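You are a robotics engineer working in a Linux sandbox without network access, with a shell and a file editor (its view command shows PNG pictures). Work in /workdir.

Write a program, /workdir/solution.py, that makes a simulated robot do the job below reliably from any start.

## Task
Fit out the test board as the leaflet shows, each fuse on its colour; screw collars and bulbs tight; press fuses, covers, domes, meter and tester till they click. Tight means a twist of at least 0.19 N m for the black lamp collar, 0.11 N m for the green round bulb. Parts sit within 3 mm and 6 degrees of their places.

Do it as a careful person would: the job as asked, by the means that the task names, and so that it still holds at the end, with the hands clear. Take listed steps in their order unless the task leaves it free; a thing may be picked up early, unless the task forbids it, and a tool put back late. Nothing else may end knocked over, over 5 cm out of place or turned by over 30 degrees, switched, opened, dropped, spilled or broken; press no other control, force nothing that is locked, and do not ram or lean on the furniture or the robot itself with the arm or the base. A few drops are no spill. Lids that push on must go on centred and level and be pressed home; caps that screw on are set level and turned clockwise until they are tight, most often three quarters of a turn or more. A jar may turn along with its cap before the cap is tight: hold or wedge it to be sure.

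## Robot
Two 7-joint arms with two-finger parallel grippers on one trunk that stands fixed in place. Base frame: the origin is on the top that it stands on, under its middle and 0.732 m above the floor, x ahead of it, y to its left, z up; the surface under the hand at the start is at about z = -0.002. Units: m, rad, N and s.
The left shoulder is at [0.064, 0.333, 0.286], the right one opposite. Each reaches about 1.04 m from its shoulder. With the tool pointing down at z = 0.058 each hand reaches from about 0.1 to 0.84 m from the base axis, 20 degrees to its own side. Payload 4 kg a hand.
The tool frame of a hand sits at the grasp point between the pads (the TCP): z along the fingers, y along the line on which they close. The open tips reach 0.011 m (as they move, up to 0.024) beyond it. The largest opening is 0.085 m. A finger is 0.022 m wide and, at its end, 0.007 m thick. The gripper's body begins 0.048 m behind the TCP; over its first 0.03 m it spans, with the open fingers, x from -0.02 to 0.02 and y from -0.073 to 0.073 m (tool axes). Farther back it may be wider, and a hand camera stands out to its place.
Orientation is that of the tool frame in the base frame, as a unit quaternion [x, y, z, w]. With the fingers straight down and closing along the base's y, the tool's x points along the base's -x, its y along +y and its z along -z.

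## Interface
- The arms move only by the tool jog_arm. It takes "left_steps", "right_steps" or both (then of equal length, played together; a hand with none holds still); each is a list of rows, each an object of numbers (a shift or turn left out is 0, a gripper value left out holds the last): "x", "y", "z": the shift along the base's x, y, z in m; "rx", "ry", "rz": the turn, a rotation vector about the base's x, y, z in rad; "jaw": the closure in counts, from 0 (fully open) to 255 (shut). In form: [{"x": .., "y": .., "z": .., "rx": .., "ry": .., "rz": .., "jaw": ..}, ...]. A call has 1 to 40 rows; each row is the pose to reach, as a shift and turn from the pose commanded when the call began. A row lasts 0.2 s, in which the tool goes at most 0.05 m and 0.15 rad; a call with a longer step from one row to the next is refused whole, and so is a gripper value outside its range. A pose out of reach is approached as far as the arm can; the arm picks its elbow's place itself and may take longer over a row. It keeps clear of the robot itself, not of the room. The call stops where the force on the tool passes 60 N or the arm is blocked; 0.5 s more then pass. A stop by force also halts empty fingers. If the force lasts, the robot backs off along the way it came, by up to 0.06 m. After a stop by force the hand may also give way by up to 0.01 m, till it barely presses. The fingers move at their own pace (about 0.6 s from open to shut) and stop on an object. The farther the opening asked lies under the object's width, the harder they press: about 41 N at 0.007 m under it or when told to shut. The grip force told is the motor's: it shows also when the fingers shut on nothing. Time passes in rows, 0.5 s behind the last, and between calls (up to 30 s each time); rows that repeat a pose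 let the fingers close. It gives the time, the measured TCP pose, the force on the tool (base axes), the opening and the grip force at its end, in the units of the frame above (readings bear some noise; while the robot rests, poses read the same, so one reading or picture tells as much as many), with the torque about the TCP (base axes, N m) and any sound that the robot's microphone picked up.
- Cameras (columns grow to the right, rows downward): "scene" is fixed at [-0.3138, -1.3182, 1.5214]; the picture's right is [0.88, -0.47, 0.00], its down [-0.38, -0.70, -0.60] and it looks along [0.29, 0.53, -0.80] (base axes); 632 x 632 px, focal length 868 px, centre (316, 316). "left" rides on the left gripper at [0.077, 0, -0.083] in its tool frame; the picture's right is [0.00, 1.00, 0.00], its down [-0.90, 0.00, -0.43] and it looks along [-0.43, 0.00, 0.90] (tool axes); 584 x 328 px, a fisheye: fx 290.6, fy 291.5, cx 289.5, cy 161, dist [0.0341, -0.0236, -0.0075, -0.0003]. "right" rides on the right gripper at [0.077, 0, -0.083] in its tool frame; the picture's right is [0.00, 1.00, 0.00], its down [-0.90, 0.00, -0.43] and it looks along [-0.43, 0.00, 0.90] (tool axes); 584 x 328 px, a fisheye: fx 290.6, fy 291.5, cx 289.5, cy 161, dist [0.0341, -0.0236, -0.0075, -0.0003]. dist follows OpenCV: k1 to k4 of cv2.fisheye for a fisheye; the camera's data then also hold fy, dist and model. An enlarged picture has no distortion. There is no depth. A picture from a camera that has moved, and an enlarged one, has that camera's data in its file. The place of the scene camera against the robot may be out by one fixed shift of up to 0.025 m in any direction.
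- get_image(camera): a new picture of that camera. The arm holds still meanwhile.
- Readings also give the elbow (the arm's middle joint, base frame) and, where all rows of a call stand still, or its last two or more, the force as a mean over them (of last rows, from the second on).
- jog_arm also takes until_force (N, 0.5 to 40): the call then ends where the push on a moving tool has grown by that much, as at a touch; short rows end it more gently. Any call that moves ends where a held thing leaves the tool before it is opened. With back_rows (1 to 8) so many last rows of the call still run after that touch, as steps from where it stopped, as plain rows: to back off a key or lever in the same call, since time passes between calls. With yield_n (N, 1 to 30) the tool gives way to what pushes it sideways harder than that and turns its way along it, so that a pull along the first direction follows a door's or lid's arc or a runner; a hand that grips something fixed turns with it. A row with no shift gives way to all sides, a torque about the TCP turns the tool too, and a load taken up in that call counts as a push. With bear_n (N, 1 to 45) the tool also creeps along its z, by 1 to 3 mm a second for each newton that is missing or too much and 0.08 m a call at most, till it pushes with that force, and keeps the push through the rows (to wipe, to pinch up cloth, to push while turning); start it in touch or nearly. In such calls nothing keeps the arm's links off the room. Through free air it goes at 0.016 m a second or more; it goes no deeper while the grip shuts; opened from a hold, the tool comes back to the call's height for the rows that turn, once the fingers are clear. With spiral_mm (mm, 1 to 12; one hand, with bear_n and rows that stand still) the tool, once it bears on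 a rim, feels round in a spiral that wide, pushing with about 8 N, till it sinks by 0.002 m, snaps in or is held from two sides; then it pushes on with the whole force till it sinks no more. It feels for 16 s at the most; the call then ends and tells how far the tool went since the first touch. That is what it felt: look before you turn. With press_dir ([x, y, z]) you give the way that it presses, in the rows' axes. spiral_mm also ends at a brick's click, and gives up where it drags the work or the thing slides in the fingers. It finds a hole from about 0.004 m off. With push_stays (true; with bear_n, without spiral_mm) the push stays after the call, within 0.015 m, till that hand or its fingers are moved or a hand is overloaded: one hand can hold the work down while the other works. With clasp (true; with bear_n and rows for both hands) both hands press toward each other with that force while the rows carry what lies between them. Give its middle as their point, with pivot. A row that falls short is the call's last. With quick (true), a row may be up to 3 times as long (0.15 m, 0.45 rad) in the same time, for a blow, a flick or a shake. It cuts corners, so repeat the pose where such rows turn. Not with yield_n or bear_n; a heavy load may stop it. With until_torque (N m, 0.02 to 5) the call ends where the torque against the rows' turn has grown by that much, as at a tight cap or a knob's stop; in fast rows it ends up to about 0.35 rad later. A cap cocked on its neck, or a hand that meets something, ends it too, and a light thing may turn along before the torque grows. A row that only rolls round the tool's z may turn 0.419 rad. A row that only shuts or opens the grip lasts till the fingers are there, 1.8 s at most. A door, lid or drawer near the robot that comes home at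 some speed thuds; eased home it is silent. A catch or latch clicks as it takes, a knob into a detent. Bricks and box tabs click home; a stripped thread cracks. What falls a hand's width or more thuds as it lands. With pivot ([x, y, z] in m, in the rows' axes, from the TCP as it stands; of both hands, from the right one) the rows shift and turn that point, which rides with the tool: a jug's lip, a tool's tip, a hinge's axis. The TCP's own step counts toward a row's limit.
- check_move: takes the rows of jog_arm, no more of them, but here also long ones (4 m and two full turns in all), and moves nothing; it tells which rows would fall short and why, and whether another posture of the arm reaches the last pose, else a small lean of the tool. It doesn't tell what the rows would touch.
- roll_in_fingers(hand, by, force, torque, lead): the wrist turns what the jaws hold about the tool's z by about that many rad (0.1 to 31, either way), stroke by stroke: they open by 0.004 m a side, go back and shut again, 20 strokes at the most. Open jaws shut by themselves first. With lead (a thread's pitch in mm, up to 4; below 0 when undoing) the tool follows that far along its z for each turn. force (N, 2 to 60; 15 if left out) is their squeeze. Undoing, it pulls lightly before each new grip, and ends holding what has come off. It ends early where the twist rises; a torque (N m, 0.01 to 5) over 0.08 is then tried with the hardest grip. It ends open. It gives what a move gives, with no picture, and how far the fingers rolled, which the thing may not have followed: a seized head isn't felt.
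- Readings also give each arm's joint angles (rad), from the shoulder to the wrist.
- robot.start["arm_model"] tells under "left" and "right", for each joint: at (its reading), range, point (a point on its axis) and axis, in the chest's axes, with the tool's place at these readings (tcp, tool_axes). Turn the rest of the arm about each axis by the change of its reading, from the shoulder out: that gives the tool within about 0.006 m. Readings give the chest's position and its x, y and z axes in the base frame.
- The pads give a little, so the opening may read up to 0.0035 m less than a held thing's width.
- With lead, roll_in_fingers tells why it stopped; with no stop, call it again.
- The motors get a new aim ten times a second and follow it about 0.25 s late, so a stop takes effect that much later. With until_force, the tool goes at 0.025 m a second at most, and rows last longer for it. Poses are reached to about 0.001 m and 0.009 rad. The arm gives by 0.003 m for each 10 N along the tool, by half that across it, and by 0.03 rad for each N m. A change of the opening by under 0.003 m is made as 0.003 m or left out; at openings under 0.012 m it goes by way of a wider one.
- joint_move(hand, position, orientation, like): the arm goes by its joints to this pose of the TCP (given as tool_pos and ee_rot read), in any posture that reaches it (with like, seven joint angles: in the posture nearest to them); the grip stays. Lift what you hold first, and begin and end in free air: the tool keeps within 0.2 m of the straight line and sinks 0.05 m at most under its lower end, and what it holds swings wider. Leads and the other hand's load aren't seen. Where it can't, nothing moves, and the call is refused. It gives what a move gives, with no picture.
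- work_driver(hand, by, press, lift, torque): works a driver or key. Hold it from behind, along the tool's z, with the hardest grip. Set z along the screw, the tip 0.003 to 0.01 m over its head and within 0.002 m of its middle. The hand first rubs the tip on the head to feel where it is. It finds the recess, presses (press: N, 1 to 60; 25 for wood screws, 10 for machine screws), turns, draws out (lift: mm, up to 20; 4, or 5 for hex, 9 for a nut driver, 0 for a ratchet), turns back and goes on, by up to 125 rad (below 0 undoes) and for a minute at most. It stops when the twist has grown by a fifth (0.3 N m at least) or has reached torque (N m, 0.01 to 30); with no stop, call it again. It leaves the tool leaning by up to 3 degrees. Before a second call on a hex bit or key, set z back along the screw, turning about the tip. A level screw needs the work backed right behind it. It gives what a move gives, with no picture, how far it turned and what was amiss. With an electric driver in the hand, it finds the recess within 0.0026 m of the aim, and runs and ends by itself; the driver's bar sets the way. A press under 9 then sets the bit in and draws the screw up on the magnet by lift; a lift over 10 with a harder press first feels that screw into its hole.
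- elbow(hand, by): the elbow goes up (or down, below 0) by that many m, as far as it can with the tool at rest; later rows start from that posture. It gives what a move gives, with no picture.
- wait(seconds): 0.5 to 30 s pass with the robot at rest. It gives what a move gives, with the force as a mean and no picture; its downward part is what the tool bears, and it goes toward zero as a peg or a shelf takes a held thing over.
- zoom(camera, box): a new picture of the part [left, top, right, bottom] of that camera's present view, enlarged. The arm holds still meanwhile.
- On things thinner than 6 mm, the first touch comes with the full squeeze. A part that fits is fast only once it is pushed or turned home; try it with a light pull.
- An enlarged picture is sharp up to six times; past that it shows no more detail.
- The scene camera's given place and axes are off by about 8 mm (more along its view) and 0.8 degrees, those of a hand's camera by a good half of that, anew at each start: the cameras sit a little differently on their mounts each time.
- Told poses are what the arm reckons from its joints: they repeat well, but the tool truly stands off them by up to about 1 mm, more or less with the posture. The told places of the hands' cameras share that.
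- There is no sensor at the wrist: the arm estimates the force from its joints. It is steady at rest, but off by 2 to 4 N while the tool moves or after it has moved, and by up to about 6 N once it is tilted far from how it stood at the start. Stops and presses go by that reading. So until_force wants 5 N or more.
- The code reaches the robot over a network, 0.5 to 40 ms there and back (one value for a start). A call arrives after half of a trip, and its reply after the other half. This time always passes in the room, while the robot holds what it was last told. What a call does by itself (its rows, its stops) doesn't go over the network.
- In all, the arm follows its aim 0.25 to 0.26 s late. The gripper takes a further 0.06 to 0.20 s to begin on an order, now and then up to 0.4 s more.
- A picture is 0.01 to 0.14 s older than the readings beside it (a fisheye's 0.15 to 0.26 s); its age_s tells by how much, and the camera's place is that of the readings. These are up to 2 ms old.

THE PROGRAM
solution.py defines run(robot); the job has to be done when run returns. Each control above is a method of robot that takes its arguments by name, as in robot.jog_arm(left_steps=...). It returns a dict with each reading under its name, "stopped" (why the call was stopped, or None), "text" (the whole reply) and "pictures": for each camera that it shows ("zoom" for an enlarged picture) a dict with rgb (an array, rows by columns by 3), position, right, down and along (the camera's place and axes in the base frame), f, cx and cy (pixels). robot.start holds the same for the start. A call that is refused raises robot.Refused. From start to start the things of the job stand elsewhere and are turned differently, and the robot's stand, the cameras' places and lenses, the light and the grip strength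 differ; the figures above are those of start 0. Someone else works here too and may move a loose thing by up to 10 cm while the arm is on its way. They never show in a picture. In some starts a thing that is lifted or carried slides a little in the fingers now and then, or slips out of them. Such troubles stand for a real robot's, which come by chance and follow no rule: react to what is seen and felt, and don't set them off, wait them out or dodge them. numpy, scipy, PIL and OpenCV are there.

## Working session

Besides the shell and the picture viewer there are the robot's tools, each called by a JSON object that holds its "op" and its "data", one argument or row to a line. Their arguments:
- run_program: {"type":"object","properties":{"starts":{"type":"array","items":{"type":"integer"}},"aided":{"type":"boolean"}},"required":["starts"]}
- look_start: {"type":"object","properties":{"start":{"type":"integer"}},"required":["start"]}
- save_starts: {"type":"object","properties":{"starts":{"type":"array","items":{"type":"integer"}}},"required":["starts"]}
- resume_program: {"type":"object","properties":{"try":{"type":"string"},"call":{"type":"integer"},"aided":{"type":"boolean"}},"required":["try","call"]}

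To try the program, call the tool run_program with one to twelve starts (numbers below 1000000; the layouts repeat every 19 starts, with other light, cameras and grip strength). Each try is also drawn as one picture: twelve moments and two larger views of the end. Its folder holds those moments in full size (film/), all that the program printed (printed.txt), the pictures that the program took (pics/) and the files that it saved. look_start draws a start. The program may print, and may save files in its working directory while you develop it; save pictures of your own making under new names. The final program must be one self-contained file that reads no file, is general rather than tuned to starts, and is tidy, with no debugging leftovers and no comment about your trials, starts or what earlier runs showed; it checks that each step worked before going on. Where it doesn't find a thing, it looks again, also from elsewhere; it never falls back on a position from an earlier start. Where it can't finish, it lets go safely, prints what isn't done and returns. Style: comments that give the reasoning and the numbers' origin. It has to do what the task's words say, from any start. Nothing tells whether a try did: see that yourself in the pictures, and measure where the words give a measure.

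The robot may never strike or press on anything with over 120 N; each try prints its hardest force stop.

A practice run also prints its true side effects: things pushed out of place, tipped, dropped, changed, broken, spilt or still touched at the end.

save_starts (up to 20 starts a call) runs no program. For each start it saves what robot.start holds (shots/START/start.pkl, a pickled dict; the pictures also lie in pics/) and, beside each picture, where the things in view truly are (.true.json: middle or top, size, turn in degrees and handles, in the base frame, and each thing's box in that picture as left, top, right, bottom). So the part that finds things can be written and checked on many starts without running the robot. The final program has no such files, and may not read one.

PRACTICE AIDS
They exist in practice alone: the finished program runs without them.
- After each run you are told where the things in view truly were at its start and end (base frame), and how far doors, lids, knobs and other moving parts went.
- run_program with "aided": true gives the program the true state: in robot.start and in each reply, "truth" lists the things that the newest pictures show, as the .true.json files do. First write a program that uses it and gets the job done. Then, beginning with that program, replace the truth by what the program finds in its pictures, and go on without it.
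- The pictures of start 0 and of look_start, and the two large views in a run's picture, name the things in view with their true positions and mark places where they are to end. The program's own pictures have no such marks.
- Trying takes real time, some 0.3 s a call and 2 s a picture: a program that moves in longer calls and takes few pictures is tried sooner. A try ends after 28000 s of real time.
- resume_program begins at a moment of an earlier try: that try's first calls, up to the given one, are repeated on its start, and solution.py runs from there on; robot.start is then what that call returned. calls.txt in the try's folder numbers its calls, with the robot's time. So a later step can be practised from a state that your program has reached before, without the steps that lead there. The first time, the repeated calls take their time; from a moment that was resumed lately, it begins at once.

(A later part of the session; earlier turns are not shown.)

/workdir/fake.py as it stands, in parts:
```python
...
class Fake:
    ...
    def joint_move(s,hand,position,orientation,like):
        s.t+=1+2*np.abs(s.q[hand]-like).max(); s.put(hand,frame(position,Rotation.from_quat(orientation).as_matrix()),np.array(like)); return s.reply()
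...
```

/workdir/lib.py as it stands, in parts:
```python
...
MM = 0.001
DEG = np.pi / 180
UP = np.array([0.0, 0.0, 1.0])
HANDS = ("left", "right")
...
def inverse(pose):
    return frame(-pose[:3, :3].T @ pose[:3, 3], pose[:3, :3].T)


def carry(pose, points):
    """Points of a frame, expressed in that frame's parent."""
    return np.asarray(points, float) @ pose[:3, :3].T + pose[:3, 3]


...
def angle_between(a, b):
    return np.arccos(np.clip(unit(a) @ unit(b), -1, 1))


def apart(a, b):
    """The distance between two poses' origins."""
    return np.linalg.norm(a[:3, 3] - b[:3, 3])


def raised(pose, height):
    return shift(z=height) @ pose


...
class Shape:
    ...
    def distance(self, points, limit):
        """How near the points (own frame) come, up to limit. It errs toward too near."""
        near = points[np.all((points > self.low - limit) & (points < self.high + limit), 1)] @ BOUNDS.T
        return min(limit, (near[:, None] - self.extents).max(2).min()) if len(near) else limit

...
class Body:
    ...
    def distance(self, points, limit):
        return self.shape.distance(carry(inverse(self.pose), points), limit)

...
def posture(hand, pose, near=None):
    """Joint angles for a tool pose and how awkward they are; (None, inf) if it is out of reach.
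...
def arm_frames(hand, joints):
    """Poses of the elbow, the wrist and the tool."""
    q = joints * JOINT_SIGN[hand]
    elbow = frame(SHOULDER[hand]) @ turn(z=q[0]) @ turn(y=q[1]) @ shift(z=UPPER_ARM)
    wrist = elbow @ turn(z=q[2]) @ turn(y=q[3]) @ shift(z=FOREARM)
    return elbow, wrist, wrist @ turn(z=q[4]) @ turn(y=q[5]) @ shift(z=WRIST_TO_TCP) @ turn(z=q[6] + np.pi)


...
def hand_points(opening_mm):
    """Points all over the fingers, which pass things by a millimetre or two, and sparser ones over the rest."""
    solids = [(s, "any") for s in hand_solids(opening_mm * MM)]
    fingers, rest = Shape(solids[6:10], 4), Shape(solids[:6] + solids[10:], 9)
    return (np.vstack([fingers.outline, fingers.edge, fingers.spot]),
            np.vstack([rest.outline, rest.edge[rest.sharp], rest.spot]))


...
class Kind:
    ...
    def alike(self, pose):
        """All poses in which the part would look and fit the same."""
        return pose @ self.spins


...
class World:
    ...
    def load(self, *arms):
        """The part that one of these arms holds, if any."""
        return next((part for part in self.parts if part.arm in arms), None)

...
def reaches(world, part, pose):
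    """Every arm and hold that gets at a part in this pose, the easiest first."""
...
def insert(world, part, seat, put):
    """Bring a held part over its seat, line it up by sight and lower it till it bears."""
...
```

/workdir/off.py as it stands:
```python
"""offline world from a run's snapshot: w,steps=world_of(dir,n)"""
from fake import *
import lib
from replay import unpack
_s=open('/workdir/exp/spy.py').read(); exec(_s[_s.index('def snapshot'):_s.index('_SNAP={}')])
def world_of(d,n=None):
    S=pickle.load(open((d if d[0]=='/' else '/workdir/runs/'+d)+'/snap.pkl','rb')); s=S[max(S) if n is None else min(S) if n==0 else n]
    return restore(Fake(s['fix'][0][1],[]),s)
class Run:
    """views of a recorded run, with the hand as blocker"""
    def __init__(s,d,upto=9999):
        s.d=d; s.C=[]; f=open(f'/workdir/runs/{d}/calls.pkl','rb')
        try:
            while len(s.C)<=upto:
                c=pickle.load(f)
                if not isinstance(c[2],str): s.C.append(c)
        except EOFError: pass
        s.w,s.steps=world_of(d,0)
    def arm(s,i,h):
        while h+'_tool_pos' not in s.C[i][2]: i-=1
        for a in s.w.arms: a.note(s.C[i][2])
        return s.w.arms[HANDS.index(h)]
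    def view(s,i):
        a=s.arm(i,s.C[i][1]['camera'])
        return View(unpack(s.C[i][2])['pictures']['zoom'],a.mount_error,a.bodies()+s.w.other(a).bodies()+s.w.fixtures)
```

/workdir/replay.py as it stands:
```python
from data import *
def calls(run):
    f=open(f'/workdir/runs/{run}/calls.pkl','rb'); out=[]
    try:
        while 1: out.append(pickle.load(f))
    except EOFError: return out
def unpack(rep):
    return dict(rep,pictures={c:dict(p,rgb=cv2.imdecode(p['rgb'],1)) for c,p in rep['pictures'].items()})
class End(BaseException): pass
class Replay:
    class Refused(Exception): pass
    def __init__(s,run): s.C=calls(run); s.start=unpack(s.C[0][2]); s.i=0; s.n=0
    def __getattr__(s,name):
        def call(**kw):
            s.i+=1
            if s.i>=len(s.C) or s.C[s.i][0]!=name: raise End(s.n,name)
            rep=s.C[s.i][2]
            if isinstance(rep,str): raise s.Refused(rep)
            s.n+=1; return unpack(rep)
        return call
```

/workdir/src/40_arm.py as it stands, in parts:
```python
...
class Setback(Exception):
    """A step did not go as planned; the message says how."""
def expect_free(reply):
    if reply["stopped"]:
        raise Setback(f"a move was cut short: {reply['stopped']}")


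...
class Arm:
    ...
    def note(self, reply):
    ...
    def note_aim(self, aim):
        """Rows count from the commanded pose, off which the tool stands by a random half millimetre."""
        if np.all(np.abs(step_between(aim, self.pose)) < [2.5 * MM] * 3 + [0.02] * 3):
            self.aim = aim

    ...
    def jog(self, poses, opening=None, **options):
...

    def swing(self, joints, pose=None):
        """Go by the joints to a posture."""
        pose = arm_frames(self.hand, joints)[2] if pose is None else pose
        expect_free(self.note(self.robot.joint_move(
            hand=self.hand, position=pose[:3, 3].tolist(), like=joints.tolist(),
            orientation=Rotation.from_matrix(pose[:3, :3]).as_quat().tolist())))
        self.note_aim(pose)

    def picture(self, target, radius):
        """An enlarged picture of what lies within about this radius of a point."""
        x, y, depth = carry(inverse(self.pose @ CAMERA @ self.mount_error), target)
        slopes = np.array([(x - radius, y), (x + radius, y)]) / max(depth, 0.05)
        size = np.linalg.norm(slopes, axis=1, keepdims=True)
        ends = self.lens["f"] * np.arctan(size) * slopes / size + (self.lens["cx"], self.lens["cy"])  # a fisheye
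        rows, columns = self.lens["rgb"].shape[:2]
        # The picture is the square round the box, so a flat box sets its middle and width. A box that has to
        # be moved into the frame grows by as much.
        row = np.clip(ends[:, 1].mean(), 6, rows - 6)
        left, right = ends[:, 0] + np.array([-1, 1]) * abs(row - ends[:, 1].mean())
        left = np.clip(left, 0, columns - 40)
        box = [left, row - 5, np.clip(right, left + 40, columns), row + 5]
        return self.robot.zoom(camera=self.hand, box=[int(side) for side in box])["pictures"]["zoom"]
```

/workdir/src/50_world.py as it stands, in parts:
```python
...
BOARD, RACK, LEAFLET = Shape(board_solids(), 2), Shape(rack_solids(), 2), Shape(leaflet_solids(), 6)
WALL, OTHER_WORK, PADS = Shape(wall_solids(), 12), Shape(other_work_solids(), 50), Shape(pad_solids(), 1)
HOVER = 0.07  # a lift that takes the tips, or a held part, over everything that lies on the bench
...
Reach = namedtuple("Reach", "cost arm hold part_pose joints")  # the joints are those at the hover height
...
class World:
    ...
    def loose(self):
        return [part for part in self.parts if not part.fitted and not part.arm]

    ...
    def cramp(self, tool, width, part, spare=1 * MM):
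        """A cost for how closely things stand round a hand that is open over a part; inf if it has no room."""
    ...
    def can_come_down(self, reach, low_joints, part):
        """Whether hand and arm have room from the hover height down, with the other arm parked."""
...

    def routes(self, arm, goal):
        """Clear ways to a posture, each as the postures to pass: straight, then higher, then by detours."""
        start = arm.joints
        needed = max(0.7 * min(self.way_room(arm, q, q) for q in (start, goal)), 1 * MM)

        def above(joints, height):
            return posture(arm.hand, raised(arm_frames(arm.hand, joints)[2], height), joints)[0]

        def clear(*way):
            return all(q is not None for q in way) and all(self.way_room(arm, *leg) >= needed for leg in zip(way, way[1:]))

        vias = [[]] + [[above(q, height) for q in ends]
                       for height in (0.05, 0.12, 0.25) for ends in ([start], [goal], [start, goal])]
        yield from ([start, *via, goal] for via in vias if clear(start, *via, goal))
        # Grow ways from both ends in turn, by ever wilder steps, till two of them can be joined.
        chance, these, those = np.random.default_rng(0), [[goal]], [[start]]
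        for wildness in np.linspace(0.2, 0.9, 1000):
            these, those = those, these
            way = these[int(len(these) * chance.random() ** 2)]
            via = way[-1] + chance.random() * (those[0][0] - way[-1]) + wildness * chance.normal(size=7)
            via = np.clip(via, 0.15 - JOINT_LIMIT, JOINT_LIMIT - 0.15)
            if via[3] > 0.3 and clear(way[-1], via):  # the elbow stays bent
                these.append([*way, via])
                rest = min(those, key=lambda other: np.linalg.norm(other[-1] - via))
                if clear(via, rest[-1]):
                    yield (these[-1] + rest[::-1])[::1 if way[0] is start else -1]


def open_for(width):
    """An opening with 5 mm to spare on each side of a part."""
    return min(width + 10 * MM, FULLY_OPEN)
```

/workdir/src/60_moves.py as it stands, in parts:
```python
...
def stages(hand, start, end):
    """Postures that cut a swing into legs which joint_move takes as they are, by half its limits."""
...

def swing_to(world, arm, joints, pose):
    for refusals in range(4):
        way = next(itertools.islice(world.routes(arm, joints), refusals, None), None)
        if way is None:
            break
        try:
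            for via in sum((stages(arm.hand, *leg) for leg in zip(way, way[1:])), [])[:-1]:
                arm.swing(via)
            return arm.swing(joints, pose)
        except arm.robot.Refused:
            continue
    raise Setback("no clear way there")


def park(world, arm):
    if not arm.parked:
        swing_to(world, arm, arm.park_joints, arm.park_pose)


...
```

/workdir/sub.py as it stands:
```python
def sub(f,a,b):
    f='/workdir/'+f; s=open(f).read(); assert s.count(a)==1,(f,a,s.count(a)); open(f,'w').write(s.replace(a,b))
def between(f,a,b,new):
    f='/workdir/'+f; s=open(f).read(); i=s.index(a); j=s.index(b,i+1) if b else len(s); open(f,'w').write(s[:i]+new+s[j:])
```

```bash
cd /workdir && cat > exp/t14.py <<'E'
import sys,glob; sys.path.insert(0,'/workdir')
from off import *
from replay import calls
M=[]
for d in sorted(glob.glob('runs/018_*'))+['runs/017_start4']:
    n=-1
    for name,kw,rep in calls(d[5:]):
        if name=='joint_move':
            h=kw['hand']; M.append((d[-3:],n,h,np.array(last[h+'_joint angles']),np.array(kw['like']),None if isinstance(rep,str) else np.array(rep[h+'_joint angles']),last[h+'_grip_force']>10,np.array(last[HANDS[h=='left']+'_joint angles'])))
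        if not isinstance(rep,str):
            n+=1
            if 'left_tool_pos' in rep: last=rep
pickle.dump(M,open('/tmp/moves.pkl','wb'))
E
python3 exp/t14.py; cat > exp/t15.py <<'E'
import sys; sys.path.insert(0,'/workdir')
from dev import *
M=pickle.load(open('/tmp/moves.pkl','rb')); print(len(M),'off like',[(m[0],m[1],round(abs(m[4]-m[5]).max(),2)) for m in M if m[5] is not None and abs(m[4]-m[5]).max()>.15])
for d,n,h,a,b,c,held,o in M:
    if a[5]*b[5]<0 or b[5]<0 or b[3]<.65:
        T=[arm_frames(h,q)[2] for q in np.linspace(a,b,15)]; z=np.array([t[2,3] for t in T]); tilt=np.array([angle_between(t[:3,2],-UP) for t in T])/DEG
        print(d,n,h[0],'REF' if c is None else 'ok',int(held),a[3:6],b[3:6],'sink %.0f'%((min(z[0],z[-1])-z.min())*1e3),'tilt %d %d %d'%(tilt[0],tilt.max(),tilt[-1]))
E
python3 exp/t15.py | sed 's/  */ /g; s/np.float64//g'
```

```text
1034 off like [('114', 28, (0.15)), ('114', 73, (0.15)), ('117', 44, (0.18)), ('119', 30, (0.32)), ('119', 33, (0.18)), ('119', 273, (0.2)), ('119', 348, (0.4)), ('121', 26, (0.19)), ('121', 28, (0.16)), ('122', 31, (0.28)), ('122', 46, (0.32)), ('122', 592, (0.21)), ('125', 40, (0.27)), ('126', 27, (0.16)), ('126', 64, (0.2)), ('131', 45, (0.19)), ('rt4', 80, (0.38)), ('rt4', 82, (0.29))]
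114 64 r ok 0 [ 0.74 -0.25 1.51] [ 0.56 -0.24 1.53] sink 0 tilt 33 33 25
117 6 l ok 0 [ 1.64 -0.02 1.19] [ 0.41 -0.5 1.43] sink 0 tilt 25 29 29
117 10 l ok 0 [1.07 0.01 0.82] [ 0.52 -0.13 1.13] sink 0 tilt 40 40 30
117 95 l ok 1 [1.72 0.02 0.79] [ 0.39 -0. 1.55] sink 0 tilt 0 0 0
117 106 l ok 0 [0.73 0.24 1.76] [ 0.32 -0.15 1.45] sink 0 tilt 19 48 48
117 107 l ok 0 [ 0.29 -0.11 1.48] [ 0.59 -0.11 1.49] sink 0 tilt 47 47 36
117 247 l ok 1 [1.46 0.03 0.94] [ 0.38 -0. 1.56] sink 0 tilt 0 0 0
117 382 r ok 0 [2.16 1.15 0.41] [ 1.67 2.05 -0.67] sink 0 tilt 37 57 55
117 383 r ok 0 [ 1.66 2.04 -0.68] [ 2.35 2.31 -0.96] sink 7 tilt 55 55 54
117 392 r ok 1 [ 2.34 2.33 -0.96] [ 2.37 2.41 -1.06] sink 0 tilt 54 62 62
117 393 r ok 1 [ 2.37 2.42 -1.05] [ 2.38 1.91 -0.76] sink 2 tilt 62 62 56
117 394 r ok 1 [ 2.37 1.91 -0.76] [ 2.38 1.41 -0.47] sink 0 tilt 56 56 54
117 395 r ok 1 [ 2.36 1.41 -0.47] [ 2.38 0.89 -0.22] sink 0 tilt 54 54 48
117 396 r ok 1 [ 2.36 0.94 -0.22] [2.25 0.6 0.55] sink 0 tilt 48 48 7
117 525 r ok 0 [0.94 0.03 1.61] [0.34 0. 1.55] sink 0 tilt 4 4 0
119 224 r ok 0 [1.19 0.07 1.25] [0.58 0. 1.41] sink 0 tilt 9 9 0
119 298 l ok 0 [2. 0.02 0.67] [0.53 0. 1.43] sink 0 tilt 0 0 0
119 376 l ok 0 [1.7 0.33 1.06] [ 0.56 -0. 1.42] sink 0 tilt 18 18 0
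119 462 l ok 1 [0.81 0.18 0.87] [0.59 0.16 1.17] sink 0 tilt 23 23 23
121 268 r ok 1 [2.33 0.02 0.53] [ 0.57 -0. 1.4 ] sink 0 tilt 0 0 0
121 275 r ok 0 [ 0.58 -0.02 1.39] [ 0.5 -0. 1.45] sink 0 tilt 0 0 0
121 364 r ok 0 [ 0.83 -0.29 1.38] [0.58 0. 1.4 ] sink 0 tilt 13 13 0
121 383 r ok 1 [2.32 0.04 0.54] [0.57 0. 1.41] sink 0 tilt 0 0 0
121 390 r ok 0 [ 0.59 -0.03 1.39] [0.46 0.14 1.44] sink 0 tilt 0 18 18
121 609 r ok 1 [1.98 1. 0.14] [ 2.13 1.54 -0.5 ] sink 0 tilt 45 51 51
121 610 r ok 1 [ 2.12 1.55 -0.49] [ 2.27 2.05 -1.14] sink 4 tilt 51 53 53
121 611 r ok 1 [ 2.28 2.05 -1.14] [ 2.42 1.77 -0.97] sink 0 tilt 53 55 53
121 618 r ok 0 [ 2.41 1.79 -0.99] [ 2.37 1.91 -1.07] sink 0 tilt 56 56 56
121 619 r ok 0 [ 2.37 1.91 -1.07] [ 2.18 0.95 -0.12] sink 0 tilt 56 56 39
121 620 r ok 0 [ 2.18 0.98 -0.14] [1.99 0. 0.83] sink 5 tilt 39 39 0
122 287 r ok 0 [ 2.26 -0.01 0.77] [ 0.63 -0. 1.44] sink 0 tilt 0 0 0
122 373 l ok 1 [2.43 0.02 0.39] [0.41 0. 1.52] sink 0 tilt 0 0 0
122 384 l ok 0 [0.44 0.02 1.5 ] [0.63 0.01 1.57] sink 0 tilt 0 0 0
125 109 l ok 1 [ 1.24 -0.56 0.9 ] [ 0.64 -0.39 1.64] sink 0 tilt 27 27 26
125 242 r ok 0 [1.08 0.07 1.47] [0.38 0.12 1.41] sink 0 tilt 4 8 8
125 347 r ok 0 [ 1.16 -0.01 1.39] [ 0.51 -0. 1.65] sink 0 tilt 0 0 0
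125 468 r ok 0 [ 1.91 -0.01 0.99] [ 1.78 1.24 -0.23] sink 6 tilt 0 50 50
125 469 r ok 0 [ 1.77 1.25 -0.21] [ 1.65 2.48 -1.44] sink 3 tilt 50 52 52
125 477 r ok 1 [ 1.65 2.46 -1.46] [ 1.93 2.12 -1.07] sink 1 tilt 52 52 51
125 484 r ok 0 [ 1.93 2.11 -1.1 ] [ 1.92 2.18 -1.14] sink 0 tilt 51 51 51
125 485 r ok 0 [ 1.92 2.16 -1.16] [1.78 1.27 0.01] sink 15 tilt 51 51 41
125 499 r REF 1 [ 1.61 -0.84 0.11] [ 1.8 -1.57 -0.67] sink 0 tilt 72 80 76
125 499 r REF 1 [ 1.61 -0.84 0.11] [ 1.94 -1.47 -0.54] sink 0 tilt 72 73 65
125 499 r REF 1 [ 1.61 -0.84 0.11] [ 1.8 -1.52 -0.68] sink 0 tilt 72 81 77
125 499 r ok 1 [ 1.61 -0.84 0.11] [ 1.51 -1.17 -0.2 ] sink 0 tilt 72 109 109
125 500 r ok 1 [ 1.51 -1.12 -0.2 ] [ 1.96 -1.51 -0.59] sink 0 tilt 109 109 65
125 501 r ok 1 [ 1.97 -1.49 -0.59] [ 2.42 -1.85 -0.98] sink 0 tilt 65 65 53
125 508 r ok 0 [ 2.42 -1.86 -0.99] [ 2.22 -0.93 -0.09] sink 8 tilt 54 54 32
125 509 r ok 0 [ 2.23 -0.85 -0.08] [ 2.03 -0. 0.82] sink 0 tilt 32 32 0
126 360 l ok 0 [ 0.75 -0.22 1.54] [ 0.53 -0.3 1.52] sink 0 tilt 12 17 17
126 368 l ok 1 [ 0.51 -0.27 1.53] [ 0.39 -0.3 1.66] sink 0 tilt 18 18 18
126 369 l REF 1 [ 0.4 -0.27 1.66] [0.61 0.32 1.4 ] sink 5 tilt 17 17 17
126 369 l REF 1 [ 0.4 -0.27 1.66] [0.49 0.31 1.53] sink 5 tilt 17 17 17
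126 369 l REF 1 [ 0.4 -0.27 1.66] [0.43 0.02 1.62] sink 0 tilt 17 17 7
126 369 l REF 1 [ 0.4 -0.27 1.66] [0.54 0.17 1.48] sink 0 tilt 17 23 23
126 388 l ok 1 [1.87 0. 0.73] [ 0.44 -0. 1.53] sink 0 tilt 0 0 0
126 469 r REF 1 [1.75 1.14 0.16] [ 1.99 1.66 -0.53] sink 0 tilt 51 54 52
126 470 r REF 1 [1.51 0.36 0.45] [ 1.87 1.25 -0.39] sink 0 tilt 52 68 67
126 470 r REF 1 [1.51 0.36 0.45] [ 1.87 1.26 -0.39] sink 0 tilt 52 68 67
126 471 r REF 1 [1.15 0.22 0.81] [ 1.69 1.18 -0.21] sink 0 tilt 51 74 73
126 474 r REF 1 [ 1.14 -0.34 0.37] [ 1.8 -1.1 -0.31] sink 0 tilt 101 101 74
126 474 r REF 1 [ 1.14 -0.34 0.37] [ 1.78 -1.17 -0.35] sink 0 tilt 101 101 80
126 475 r REF 1 [ 0.86 -0.23 0.56] [ 1.64 -1.11 -0.26] sink 0 tilt 101 101 84
126 476 r REF 1 [ 1.36 -0.41 0.33] [ 1.91 -1.15 -0.33] sink 0 tilt 77 77 60
126 497 r REF 1 [1.75 1.12 0.15] [ 1.98 1.66 -0.53] sink 0 tilt 51 54 52
126 498 r REF 1 [1.51 0.37 0.45] [ 1.87 1.25 -0.39] sink 0 tilt 52 68 67
126 498 r REF 1 [1.51 0.37 0.45] [ 1.87 1.26 -0.39] sink 0 tilt 52 68 67
126 499 r REF 1 [1.15 0.21 0.81] [ 1.69 1.18 -0.21] sink 0 tilt 51 74 73
126 517 r ok 1 [1.95 1. 0.02] [ 2.38 2.02 -1.19] sink 2 tilt 35 63 63
126 518 r ok 1 [ 2.38 2.02 -1.2 ] [ 2.4 1.94 -1.12] sink 0 tilt 63 63 63
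126 525 r ok 0 [ 2.39 1.97 -1.14] [ 2.37 2.03 -1.23] sink 0 tilt 65 65 65
126 526 r ok 0 [ 2.37 2.04 -1.22] [ 2.24 1.01 -0.22] sink 1 tilt 65 65 37
126 527 r ok 0 [ 2.23 1.02 -0.2 ] [ 2.1 -0. 0.79] sink 2 tilt 37 37 0
126 564 r ok 1 [ 1.52 -0.18 0.6 ] [ 1.61 -0.97 -0.3 ] sink 0 tilt 48 76 76
126 565 r ok 1 [ 1.61 -0.96 -0.29] [ 1.68 -1.74 -1.2 ] sink 0 tilt 76 76 68
126 566 r ok 1 [ 1.69 -1.73 -1.21] [ 1.77 -2.01 -1.58] sink 0 tilt 68 74 74
126 567 r ok 1 [ 1.77 -2. -1.59] [ 2.02 -2.31 -1.22] sink 0 tilt 74 74 54
126 574 r ok 0 [ 2.02 -2.29 -1.25] [ 2.03 -1.15 -0.22] sink 6 tilt 53 53 43
126 575 r ok 0 [ 2.03 -1.15 -0.22] [2.04 0. 0.81] sink 4 tilt 43 43 0
131 8 l ok 0 [ 0.88 -0.38 0.9 ] [ 0.56 -0. 1.04] sink 0 tilt 30 40 40
131 283 r ok 0 [ 2.11 -0.03 0.64] [0.39 0.02 1.34] sink 0 tilt 0 9 9
rt4 298 l ok 1 [0.93 0.01 1.44] [0.37 0. 1.73] sink 0 tilt 0 0 0
rt4 308 l ok 0 [0.72 0.03 1.37] [ 0.62 -0. 1.5 ] sink 0 tilt 0 0 0
rt4 382 l ok 0 [ 0.79 -0.23 1.45] [ 0.39 -0.31 1.44] sink 0 tilt 23 23 17
rt4 520 l ok 1 [ 2.17 -0.73 0.52] [ 2.17 -0.26 -0.03] sink 2 tilt 23 30 30
rt4 521 l ok 1 [ 2.17 -0.16 -0.03] [ 2.16 0.2 -0.57] sink 0 tilt 30 53 53
rt4 528 l ok 0 [ 2.18 0.19 -0.61] [ 2.14 0.26 -0.46] sink 0 tilt 55 55 55
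rt4 529 l ok 0 [ 2.14 0.25 -0.45] [ 1.03 -0. 1.27] sink 17 tilt 55 55 0
rt4 567 r ok 0 [0.76 0.02 1.41] [0.48 0.01 1.74] sink 0 tilt 5 5 5
rt4 596 l ok 0 [ 1.58 -0.07 0.26] [ 0.4 -0. 1.6] sink 13 tilt 35 35 0
```

```bash
cd /workdir && python3 - <<'E'
import sys; sys.path.insert(0,'/workdir')
from sub import *
between('src/40_arm.py','    def swing(','    def picture(','''    def swing(self, joints, pose=None):
        """Go by the joints to a posture. Where joint_move declines, the tool takes the same way by rows."""
        pose = arm_frames(self.hand, joints)[2] if pose is None else pose
        try:
            expect_free(self.note(self.robot.joint_move(
                hand=self.hand, position=pose[:3, 3].tolist(), like=joints.tolist(),
                orientation=Rotation.from_matrix(pose[:3, :3]).as_quat().tolist())))
            self.note_aim(pose)
        except self.robot.Refused:
            rows = int(np.abs(joints - self.joints) @ (25, 25, 20, 15, 8, 8, 8)) + 2  # by each joint's leverage
            way = [arm_frames(self.hand, q)[2] for q in np.linspace(self.joints, joints, rows)[1:]] + [pose] * 2
            for first in range(0, len(way), 40):
                expect_free(self.jog(way[first:first + 40]))
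            if apart(self.pose, pose) > 5 * MM:
                raise Setback("the arm does not get there") from None

''')
between('src/60_moves.py','def swing_to(','def park(','''def swing_to(world, arm, joints, pose):
    way = world.route(arm, joints)
    for via in sum((stages(arm.hand, *leg) for leg in zip(way, way[1:])), [])[:-1]:
        arm.swing(via)
    arm.swing(joints, pose)


''')
f='src/50_world.py'
sub(f,'''    def routes(self, arm, goal):
        """Clear ways to a posture, each as the postures to pass: straight, then higher, then by detours."""''','''    def route(self, arm, goal):
        """A clear way to a posture, as the postures to pass: straight, or else higher, or else by detours."""''')
sub(f,'''        yield from ([start, *via, goal] for via in vias if clear(start, *via, goal))
''','''        for via in vias:
            if clear(start, *via, goal):
                return [start, *via, goal]
''')
sub(f,'''                    yield (these[-1] + rest[::-1])[::1 if way[0] is start else -1]
''','''                    return (these[-1] + rest[::-1])[::1 if way[0] is start else -1]
        raise Setback("no clear way there")
''')
E
cat > exp/why.py <<'E'
import sys; sys.path.insert(0,'/workdir')
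from off import *
def name(w,b): return b.kind.name if isinstance(b,Part) else {id(BOARD):'board',id(RACK):'rack',id(LEAFLET):'leaflet',id(WALL):'wall',id(OTHER_WORK):'other'}.get(id(b.shape),'stand')
def why(w,p,pose):
    C=Counter()
    for hold,a in itertools.product(p.kind.holds,w.arms):
        for q in p.kind.alike(pose):
            T=q@hold.pose; slant=3*np.arccos(np.clip(-T[2,2],-1,1))+6*abs(T[2,1])
            if slant>5.5 or T[2,2]>-.3: continue
            j=posture(a.hand,raised(T,HOVER))[0]; k=posture(a.hand,T,j)[0]; h=a.hand[0]
            if j is None or k is None: C[h+' ik']+=1; continue
            if np.abs(j-k)[4:].max()>.8: C[h+' jump']+=1; continue
            for z in (0,1,2,3):
                U=raised(T,HOVER*z/3)
                if w.cramp(U,hold.width,p)==np.inf:
                    F,R=[carry(U,x) for x in hand_points(round(open_for(hold.width)/MM))]
                    C[h+' z%d '%z+('bench' if F[:,2].min()<w.bench+MM or R[:,2].min()<w.bench+6*MM else '+'.join(name(w,b) for b in w.fixtures+w.parts if b is not p and (b.distance(F,MM)<MM or b.distance(R,6*MM)<6*MM)))]+=1; break
            else: C[h+(' OK' if w.can_come_down(Reach(0,a,hold,q,j),k,p) else ' forearm')]+=1
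    return dict(C.most_common(7))
if __name__=='__main__':
  for d in sys.argv[1:]:
    w,steps=world_of(d); seats=[s for s in next(st for st in steps if not all(s.done for s in st)) if not s.done]
    for p in w.loose():
        if p.kind in [s.kind for s in seats]: print(d,p.kind.name,p.middle,'board',carry(inverse(w.board.pose),p.middle)*1e3,'tilt',round(angle_between(p.pose[:3,2],UP)/DEG),p.askew,len(reaches(w,p,p.pose)),why(w,p,p.pose))
E
python3 exp/why.py 018_start{114,117,119,121,122,131}
```

```text
018_start114 blue fuse [ 0.02 -0.09  0.01] board [-241.19  268.56   10.82] tilt 0 False 0 {'l z0 stand': 26, 'r z0 stand': 22, 'r ik': 4, 'l z0 bench': 4, 'r z0 bench': 4}
018_start117 lamp holder [ 0.24 -0.9  -0.  ] board [   4.77 -391.47    0.57] tilt 167 True 0 {'l ik': 264, 'r z0 bench': 203, 'r ik': 60, 'r jump': 1}
018_start119 bulb [ 0.47 -0.21  0.01] board [ 177.79 -229.9    18.91] tilt 77 False 0 {'r z0 bench': 47, 'r z0 rack+leaflet': 38, 'l ik': 38, 'l z0 bench': 30, 'l z0 rack+leaflet': 18, 'r z0 rack': 14, 'l z0 rack': 13}
018_start121 bulb [ 0.49 -0.28  0.02] board [ 158.74 -197.81   18.91] tilt 77 False 0 {'l ik': 74, 'r z0 bench': 31, 'r z0 rack+leaflet': 30, 'r ik': 20, 'r z0 rack': 16, 'l z0 bench': 15, 'l z0 rack': 12}
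018_start122 lamp holder [ 0.58 -0.58  0.02] board [ 252.54 -273.75   30.45] tilt 76 True 0 {'l ik': 108, 'r z0 leaflet': 49, 'r ik': 42, 'r z0 wall+leaflet': 8, 'r z0 rack+leaflet': 6, 'r z0 bench': 3}
018_start131 tester [ 0.5  -1.02  0.02] board [ 299.43 -377.98   21.72] tilt 9 False 0 {'l ik': 62, 'r ik': 50, 'r z0 leaflet': 11, 'r z0 bench': 1}
```

```bash
cd /workdir && wc -l src/*.py && ls runs | tail -30
```

```text
   83 src/00_head.py
  138 src/10_shape.py
  129 src/15_things.py
  179 src/20_view.py
  121 src/30_body.py
  122 src/40_arm.py
   71 src/45_kinds.py
  172 src/50_world.py
   68 src/60_moves.py
  109 src/65_setup.py
  158 src/70_finding.py
  135 src/80_handling.py
  245 src/85_job.py
 1730 total
007_start102
007_start103
007_start104
007_start105
007_start106
007_start95
007_start96
007_start97
007_start98
007_start99
008_start4
009_start4
010_start4
011_start4
012_start4
013_start4
014_start4
015_start4
016_start4
017_start4
017_start5
017_start7
018_start114
018_start117
018_start119
018_start121
018_start122
018_start125
018_start126
018_start131
```

```bash
cd /workdir && cat src/85_job.py
```

```text
# ----------------------------------------------------------------------------
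# Fitting the parts to the board
# ----------------------------------------------------------------------------

THREAD = 4 * MM  # a collar or a bulb sinks by this much while it is screwed home


class Seat:
    """A part's place on the board (mm), from how high above it begins to go in, and what makes it fast."""

    def __init__(self, kind, x, y, z, entry, clicks=False, twist=0.0):
        self.kind, self.pose, self.entry = kind, shift(x * MM, y * MM, z * MM), entry * MM
        self.clicks, self.twist = clicks, twist
        self.part, self.done = None, False
        self.refusals = Counter()  # per part


def leaflet_steps(colours):
    """Steps 2 to 10 of the leaflet. The twists are half as much again as the task's least."""
    return [[Seat(FUSES[colour], -ROW, y, 26.2, 16, clicks=True) for colour, y in zip(colours, FUSE_Y)],
            [Seat(COVER, -ROW, y, PLINTH_TOP, 24, clicks=True) for y in FUSE_Y],
            [Seat(SWITCH, -ROW, y, PLINTH_TOP, 5) for y in RING_Y],
            [Seat(DOME, -ROW, y, PLINTH_TOP, 39, clicks=True) for y in RING_Y],
            [Seat(METER, ROW, METER_Y, BOARD_TOP + 1, 19, clicks=True)],
            [Seat(TESTER, ROW, SOCKET_Y, SOCKET_TOP - 19, 19, clicks=True)],
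            [Seat(HOLDER, ROW, y, PLINTH_TOP, 5) for y in RING_Y],
            [Seat(COLLAR, ROW, y, PLINTH_TOP, 30, twist=1.5 * 0.19) for y in RING_Y],
            [Seat(BULB, ROW, y, PLINTH_TOP + 4, 26, twist=1.5 * 0.11) for y in RING_Y]]


def seat_in_view(world, view, seat):
    """A seat's pose as this very view has it, which cancels what is left of the arm's and the camera's errors."""
    pose, support = search(BOARD, [view.without(world.board)], world.board.pose,
                           (0.002, 0.002, 0.001, 0.002, 0.002, 0.005), 2.5 * MM, 0.6, seat.pose, tries=8)
    trace("  board", round(support, 2), ((pose - world.board.pose) @ seat.pose)[:3, 3] * 1e3)
    if support < 0.4:
        raise Setback("the board does not look as it should")
    return pose @ seat.pose


def nearest_alike(part, pose):
    return max(part.kind.alike(pose), key=lambda alike: alike[:3, 1] @ part.pose[:3, 1])


def insert(world, part, seat, put):
    """Bring a held part over its seat, line it up by sight and lower it till it bears."""
    arm = part.arm
    travel(world, arm, put.joints, raised(put.part_pose @ put.hold.pose, HOVER))
    for attempt in range(5):
        view = world.view(arm, put.part_pose[:3, 3], 0.1)
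        check_hold(view, part)
        tool = nearest_alike(part, seat_in_view(world, view, seat)) @ inverse(part.in_hand)
        if world.cramp(tool, part.hold.width, part, spare=0.0) == np.inf:
            raise Setback(f"the {part.kind.name} has slid too far in the fingers")
        if attempt:
            arm.lower(raised(tool, -2 * MM))
            trace("  lowered", (arm.pose - tool)[:3, 3] * 1e3)
            # Clips and threads begin to bear up to 8 mm before home; a part on a rim stands higher.
            if arm.pose[2, 3] - tool[2, 3] < min(0.6 * seat.entry, 11 * MM):
                return
        arm.line(raised(tool, seat.entry + 5 * MM))
    raise Setback(f"the {part.kind.name} does not go in")


def press(arm, forces):
    """Push down, harder each time, till something clicks."""
    for force in forces:
        if not arm.clicked:
            arm.bear_down(force)
    arm.bear_down(5)  # eases the arm's spring before the next move
    return arm.clicked


def get_over(world, seat):
    """Bring open fingers straight down round the part that stands on a seat, and return their arm."""
    part, upright = seat.part, seat.kind.holds[0]
    takes = [world.reach(arm, upright, part, part.pose) for arm in world.arms]
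    if not any(takes):
        raise Setback(f"no hand gets straight over the {part.kind.name}")
    take = min(filter(None, takes), key=lambda take: take.cost + take.arm.parked)
    arm, part.pose = take.arm, take.part_pose
    travel(world, arm, take.joints, raised(part.pose @ upright.pose, HOVER))
    arm.fingers(open_for(upright.width))
    for height in (0.03, THREAD):
        view = world.view(arm, part.middle, 0.1)
        arm.lower(raised(nearest_alike(part, seat_in_view(world, view, seat)) @ upright.pose, height))
    return arm


def screw(world, seat):
    """Turn the part that stands on a seat clockwise till it is tight. Returns the arm, and whether it is."""
    part, arm = seat.part, seat.part.arm
    if arm and angle_between(arm.pose[:3, 2], -UP) > 2 * DEG:
        let_go(part)
    if not part.arm:
        part.pose = raised(world.board.pose @ seat.pose, THREAD)
        arm = get_over(world, seat)
    part.arm = None
    tight = arm.roll(20, seat.twist)  # a full turn more than the longer thread takes
    checkpoint(world, [])
    arm.line(raised(arm.aim, HOVER))
    return arm, tight


def sits_well(world, arm, seat):
    """Whether a look from above finds the part within the task's 3 mm and 6 degrees of its place."""
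    part = seat.part
    view = world.view(arm, part.middle, 0.1)
    place = nearest_alike(part, seat_in_view(world, view, seat))
    beneath = [other for other in world.parts if apart(other.pose, place) < 0.02]
    part.pose, support = search(part.shape, [view.without(part, *beneath)], place,
                                (0.002, 0.002, 0.003, 0.03, 0.03, 0.05), 4 * MM, 0.7, tries=10)
    off = step_between(place, part.pose)
    trace("  inspect", round(support, 2), off * 1e3)
    turned = off[3:5] if part.kind.turns == ROUND else off[3:]
    return support > 0.5 and np.linalg.norm(off[:3]) < 3 * MM and np.linalg.norm(turned) < 6 * DEG


def choose(world, seats):
    """The next move toward filling one of these seats: the part, the plan, and the seat (None for a regrip)."""
    held, goals = world.load(*world.arms), {seat: world.board.pose @ seat.pose for seat in seats}
    takes = {held: as_held(held)} if held else {
        part: reaches(world, part, part.pose) for part in world.loose() if any(s.kind is part.kind for s in seats)}
    pairs = [(part, seat) for part in takes for seat in seats if seat.kind is part.kind and takes[part] and all(
        other is part or other.distance(carry(goals[seat], part.shape.spot), MM) >= MM for other in world.loose())]
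    best, most = None, np.inf
    for part, seat in pairs:
        # A part is offered to a seat that has refused it only after the others, and with a fresh grip.
        penalty = np.inf if held and seat.refusals[part] else 5 * seat.refusals[part]
        if plan := penalty < most and plan_move(world, part, takes[part], goals[seat], most - penalty):
            best, most = (part, plan, seat), plan.cost + penalty - 0.2
    for part, seat in pairs:
        if not best and (plan := plan_regrip(world, part, takes[part], reaches(world, part, goals[seat])[:30])):
            best = part, plan, None
    if not best:
        raise Setback(f"no {seats[0].kind.name} can be got at")
    return best


def bring(world, seats):
    """Make the next move toward filling one of these seats. Returns the seat if it now has its part."""
    part, (_, take, put), seat = choose(world, seats)
    trace("==", part.kind.name, take.arm.hand, "lean", round(put.hold.lean / DEG), "cost",
          round(take.cost, 2), round(put.cost, 2), "to", seat and seat.pose[:2, 3] * 1e3)
    world.last_seen = part.middle
    if not part.arm:
        pick(world, part, take)
    if seat is None:
        return lay_down(world, part, put)
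    part.arm.clicked = False
    seat.refusals[part] += 1
    insert(world, part, seat, put)
    # Push fits take up to 45 N. Parts that look alike may each suit only one seat, so that much is kept for last.
    untried = any(other.kind is part.kind and not other.refusals[part] for other in seats)
    if seat.clicks and not press(part.arm, (22, 34) if untried else (22, 34, 45)):
        raise Setback(f"the {part.kind.name} did not click")
    seat.part, part.fitted = part, True
    return seat


def finish(world, seat):
    """Make a part fast if it screws, let go of it and check it. One that fails counts as loose again."""
    part, arm, tight = seat.part, seat.part.arm, True
    if seat.twist:
        arm, tight = screw(world, seat)
    elif arm:
        let_go(part)
    seat.done = seat.clicks or sits_well(world, arm or look_at(world, part.middle, 0.25, 0), seat) and tight
    if not seat.done:
        seat.part, part.fitted, part.askew = None, False, True
        raise Setback(f"the {part.kind.name} does not sit as it should")
    part.pose = nearest_alike(part, world.board.pose @ seat.pose)


def regroup(world):
    """Strike off a part that has left the fingers, and bring up a hand that a setback has left low."""
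    for arm in world.arms:
        if part := world.load(arm):
            arm.fingers(0.0)
            if arm.opening < part.hold.width - 6 * MM:
                world.parts.remove(part)
                world.last_seen = arm.pose[:3, 3]
                trace("NOTE lost", part.kind.name, arm.pose[:3, 3] * 1e3)
        if arm.pose[2, 3] < world.bench + 0.13 and world.way_room(arm, arm.joints, arm.joints) < 8 * MM:
            arm.line(raised(arm.aim, HOVER))


def fit_out(world, step):
    """Fill the seats of one of the leaflet's steps."""
    for _ in range(4 + 6 * len(step)):
        seats = [seat for seat in step if not seat.done]
        kinds = {seat.kind for seat in seats}
        try:
            regroup(world)
            if not world.load(*world.arms):
                hunt(world, kinds, 12)
            seat = next((seat for seat in seats if seat.part), None)
            if not seat and not any(part.kind in kinds and not part.fitted for part in world.parts):
                break
            if seat := seat or bring(world, seats):
                finish(world, seat)
        except (Setback, world.arms[0].robot.Refused) as setback:
            print(f"Trying again: {setback}")
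            trace("SETBACK", setback)
        checkpoint(world, [])
        if all(seat.done for seat in step):
            return
    raise Setback(f"a {seats[0].kind.name} could not be found or fitted")


def withdraw(world):
    """Lay down what is still held, and park both hands."""
    for _ in range(3):
        with suppress(Setback, world.arms[0].robot.Refused):
            regroup(world)
            part = world.load(*world.arms)
            if plan := part and plan_regrip(world, part, as_held(part), []):
                lay_down(world, part, plan.put)
            for arm in world.arms:
                park(world, arm)
            return


def run(robot):
    world, steps = World(robot), leaflet_steps(FUSES)
    try:
        for arm in world.arms:
            draw_in(arm)
        find_board(world)
        for arm in world.arms:
            calibrate(world, arm)
        steps = leaflet_steps(read_colours(world))
        find_fixtures(world)
        hunt(world, KINDS, 8)
        checkpoint(world, steps)
        for step in steps:
            fit_out(world, step)
    except (Setback, robot.Refused) as setback:
        print(f"Giving up: {setback}")
        trace("NOTE giving up", setback)
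    withdraw(world)
    undone = [seat.kind.name for step in steps for seat in step if not seat.done]
    print(f"Not done: {', '.join(undone)}" if undone else "The board is fitted out.")
```

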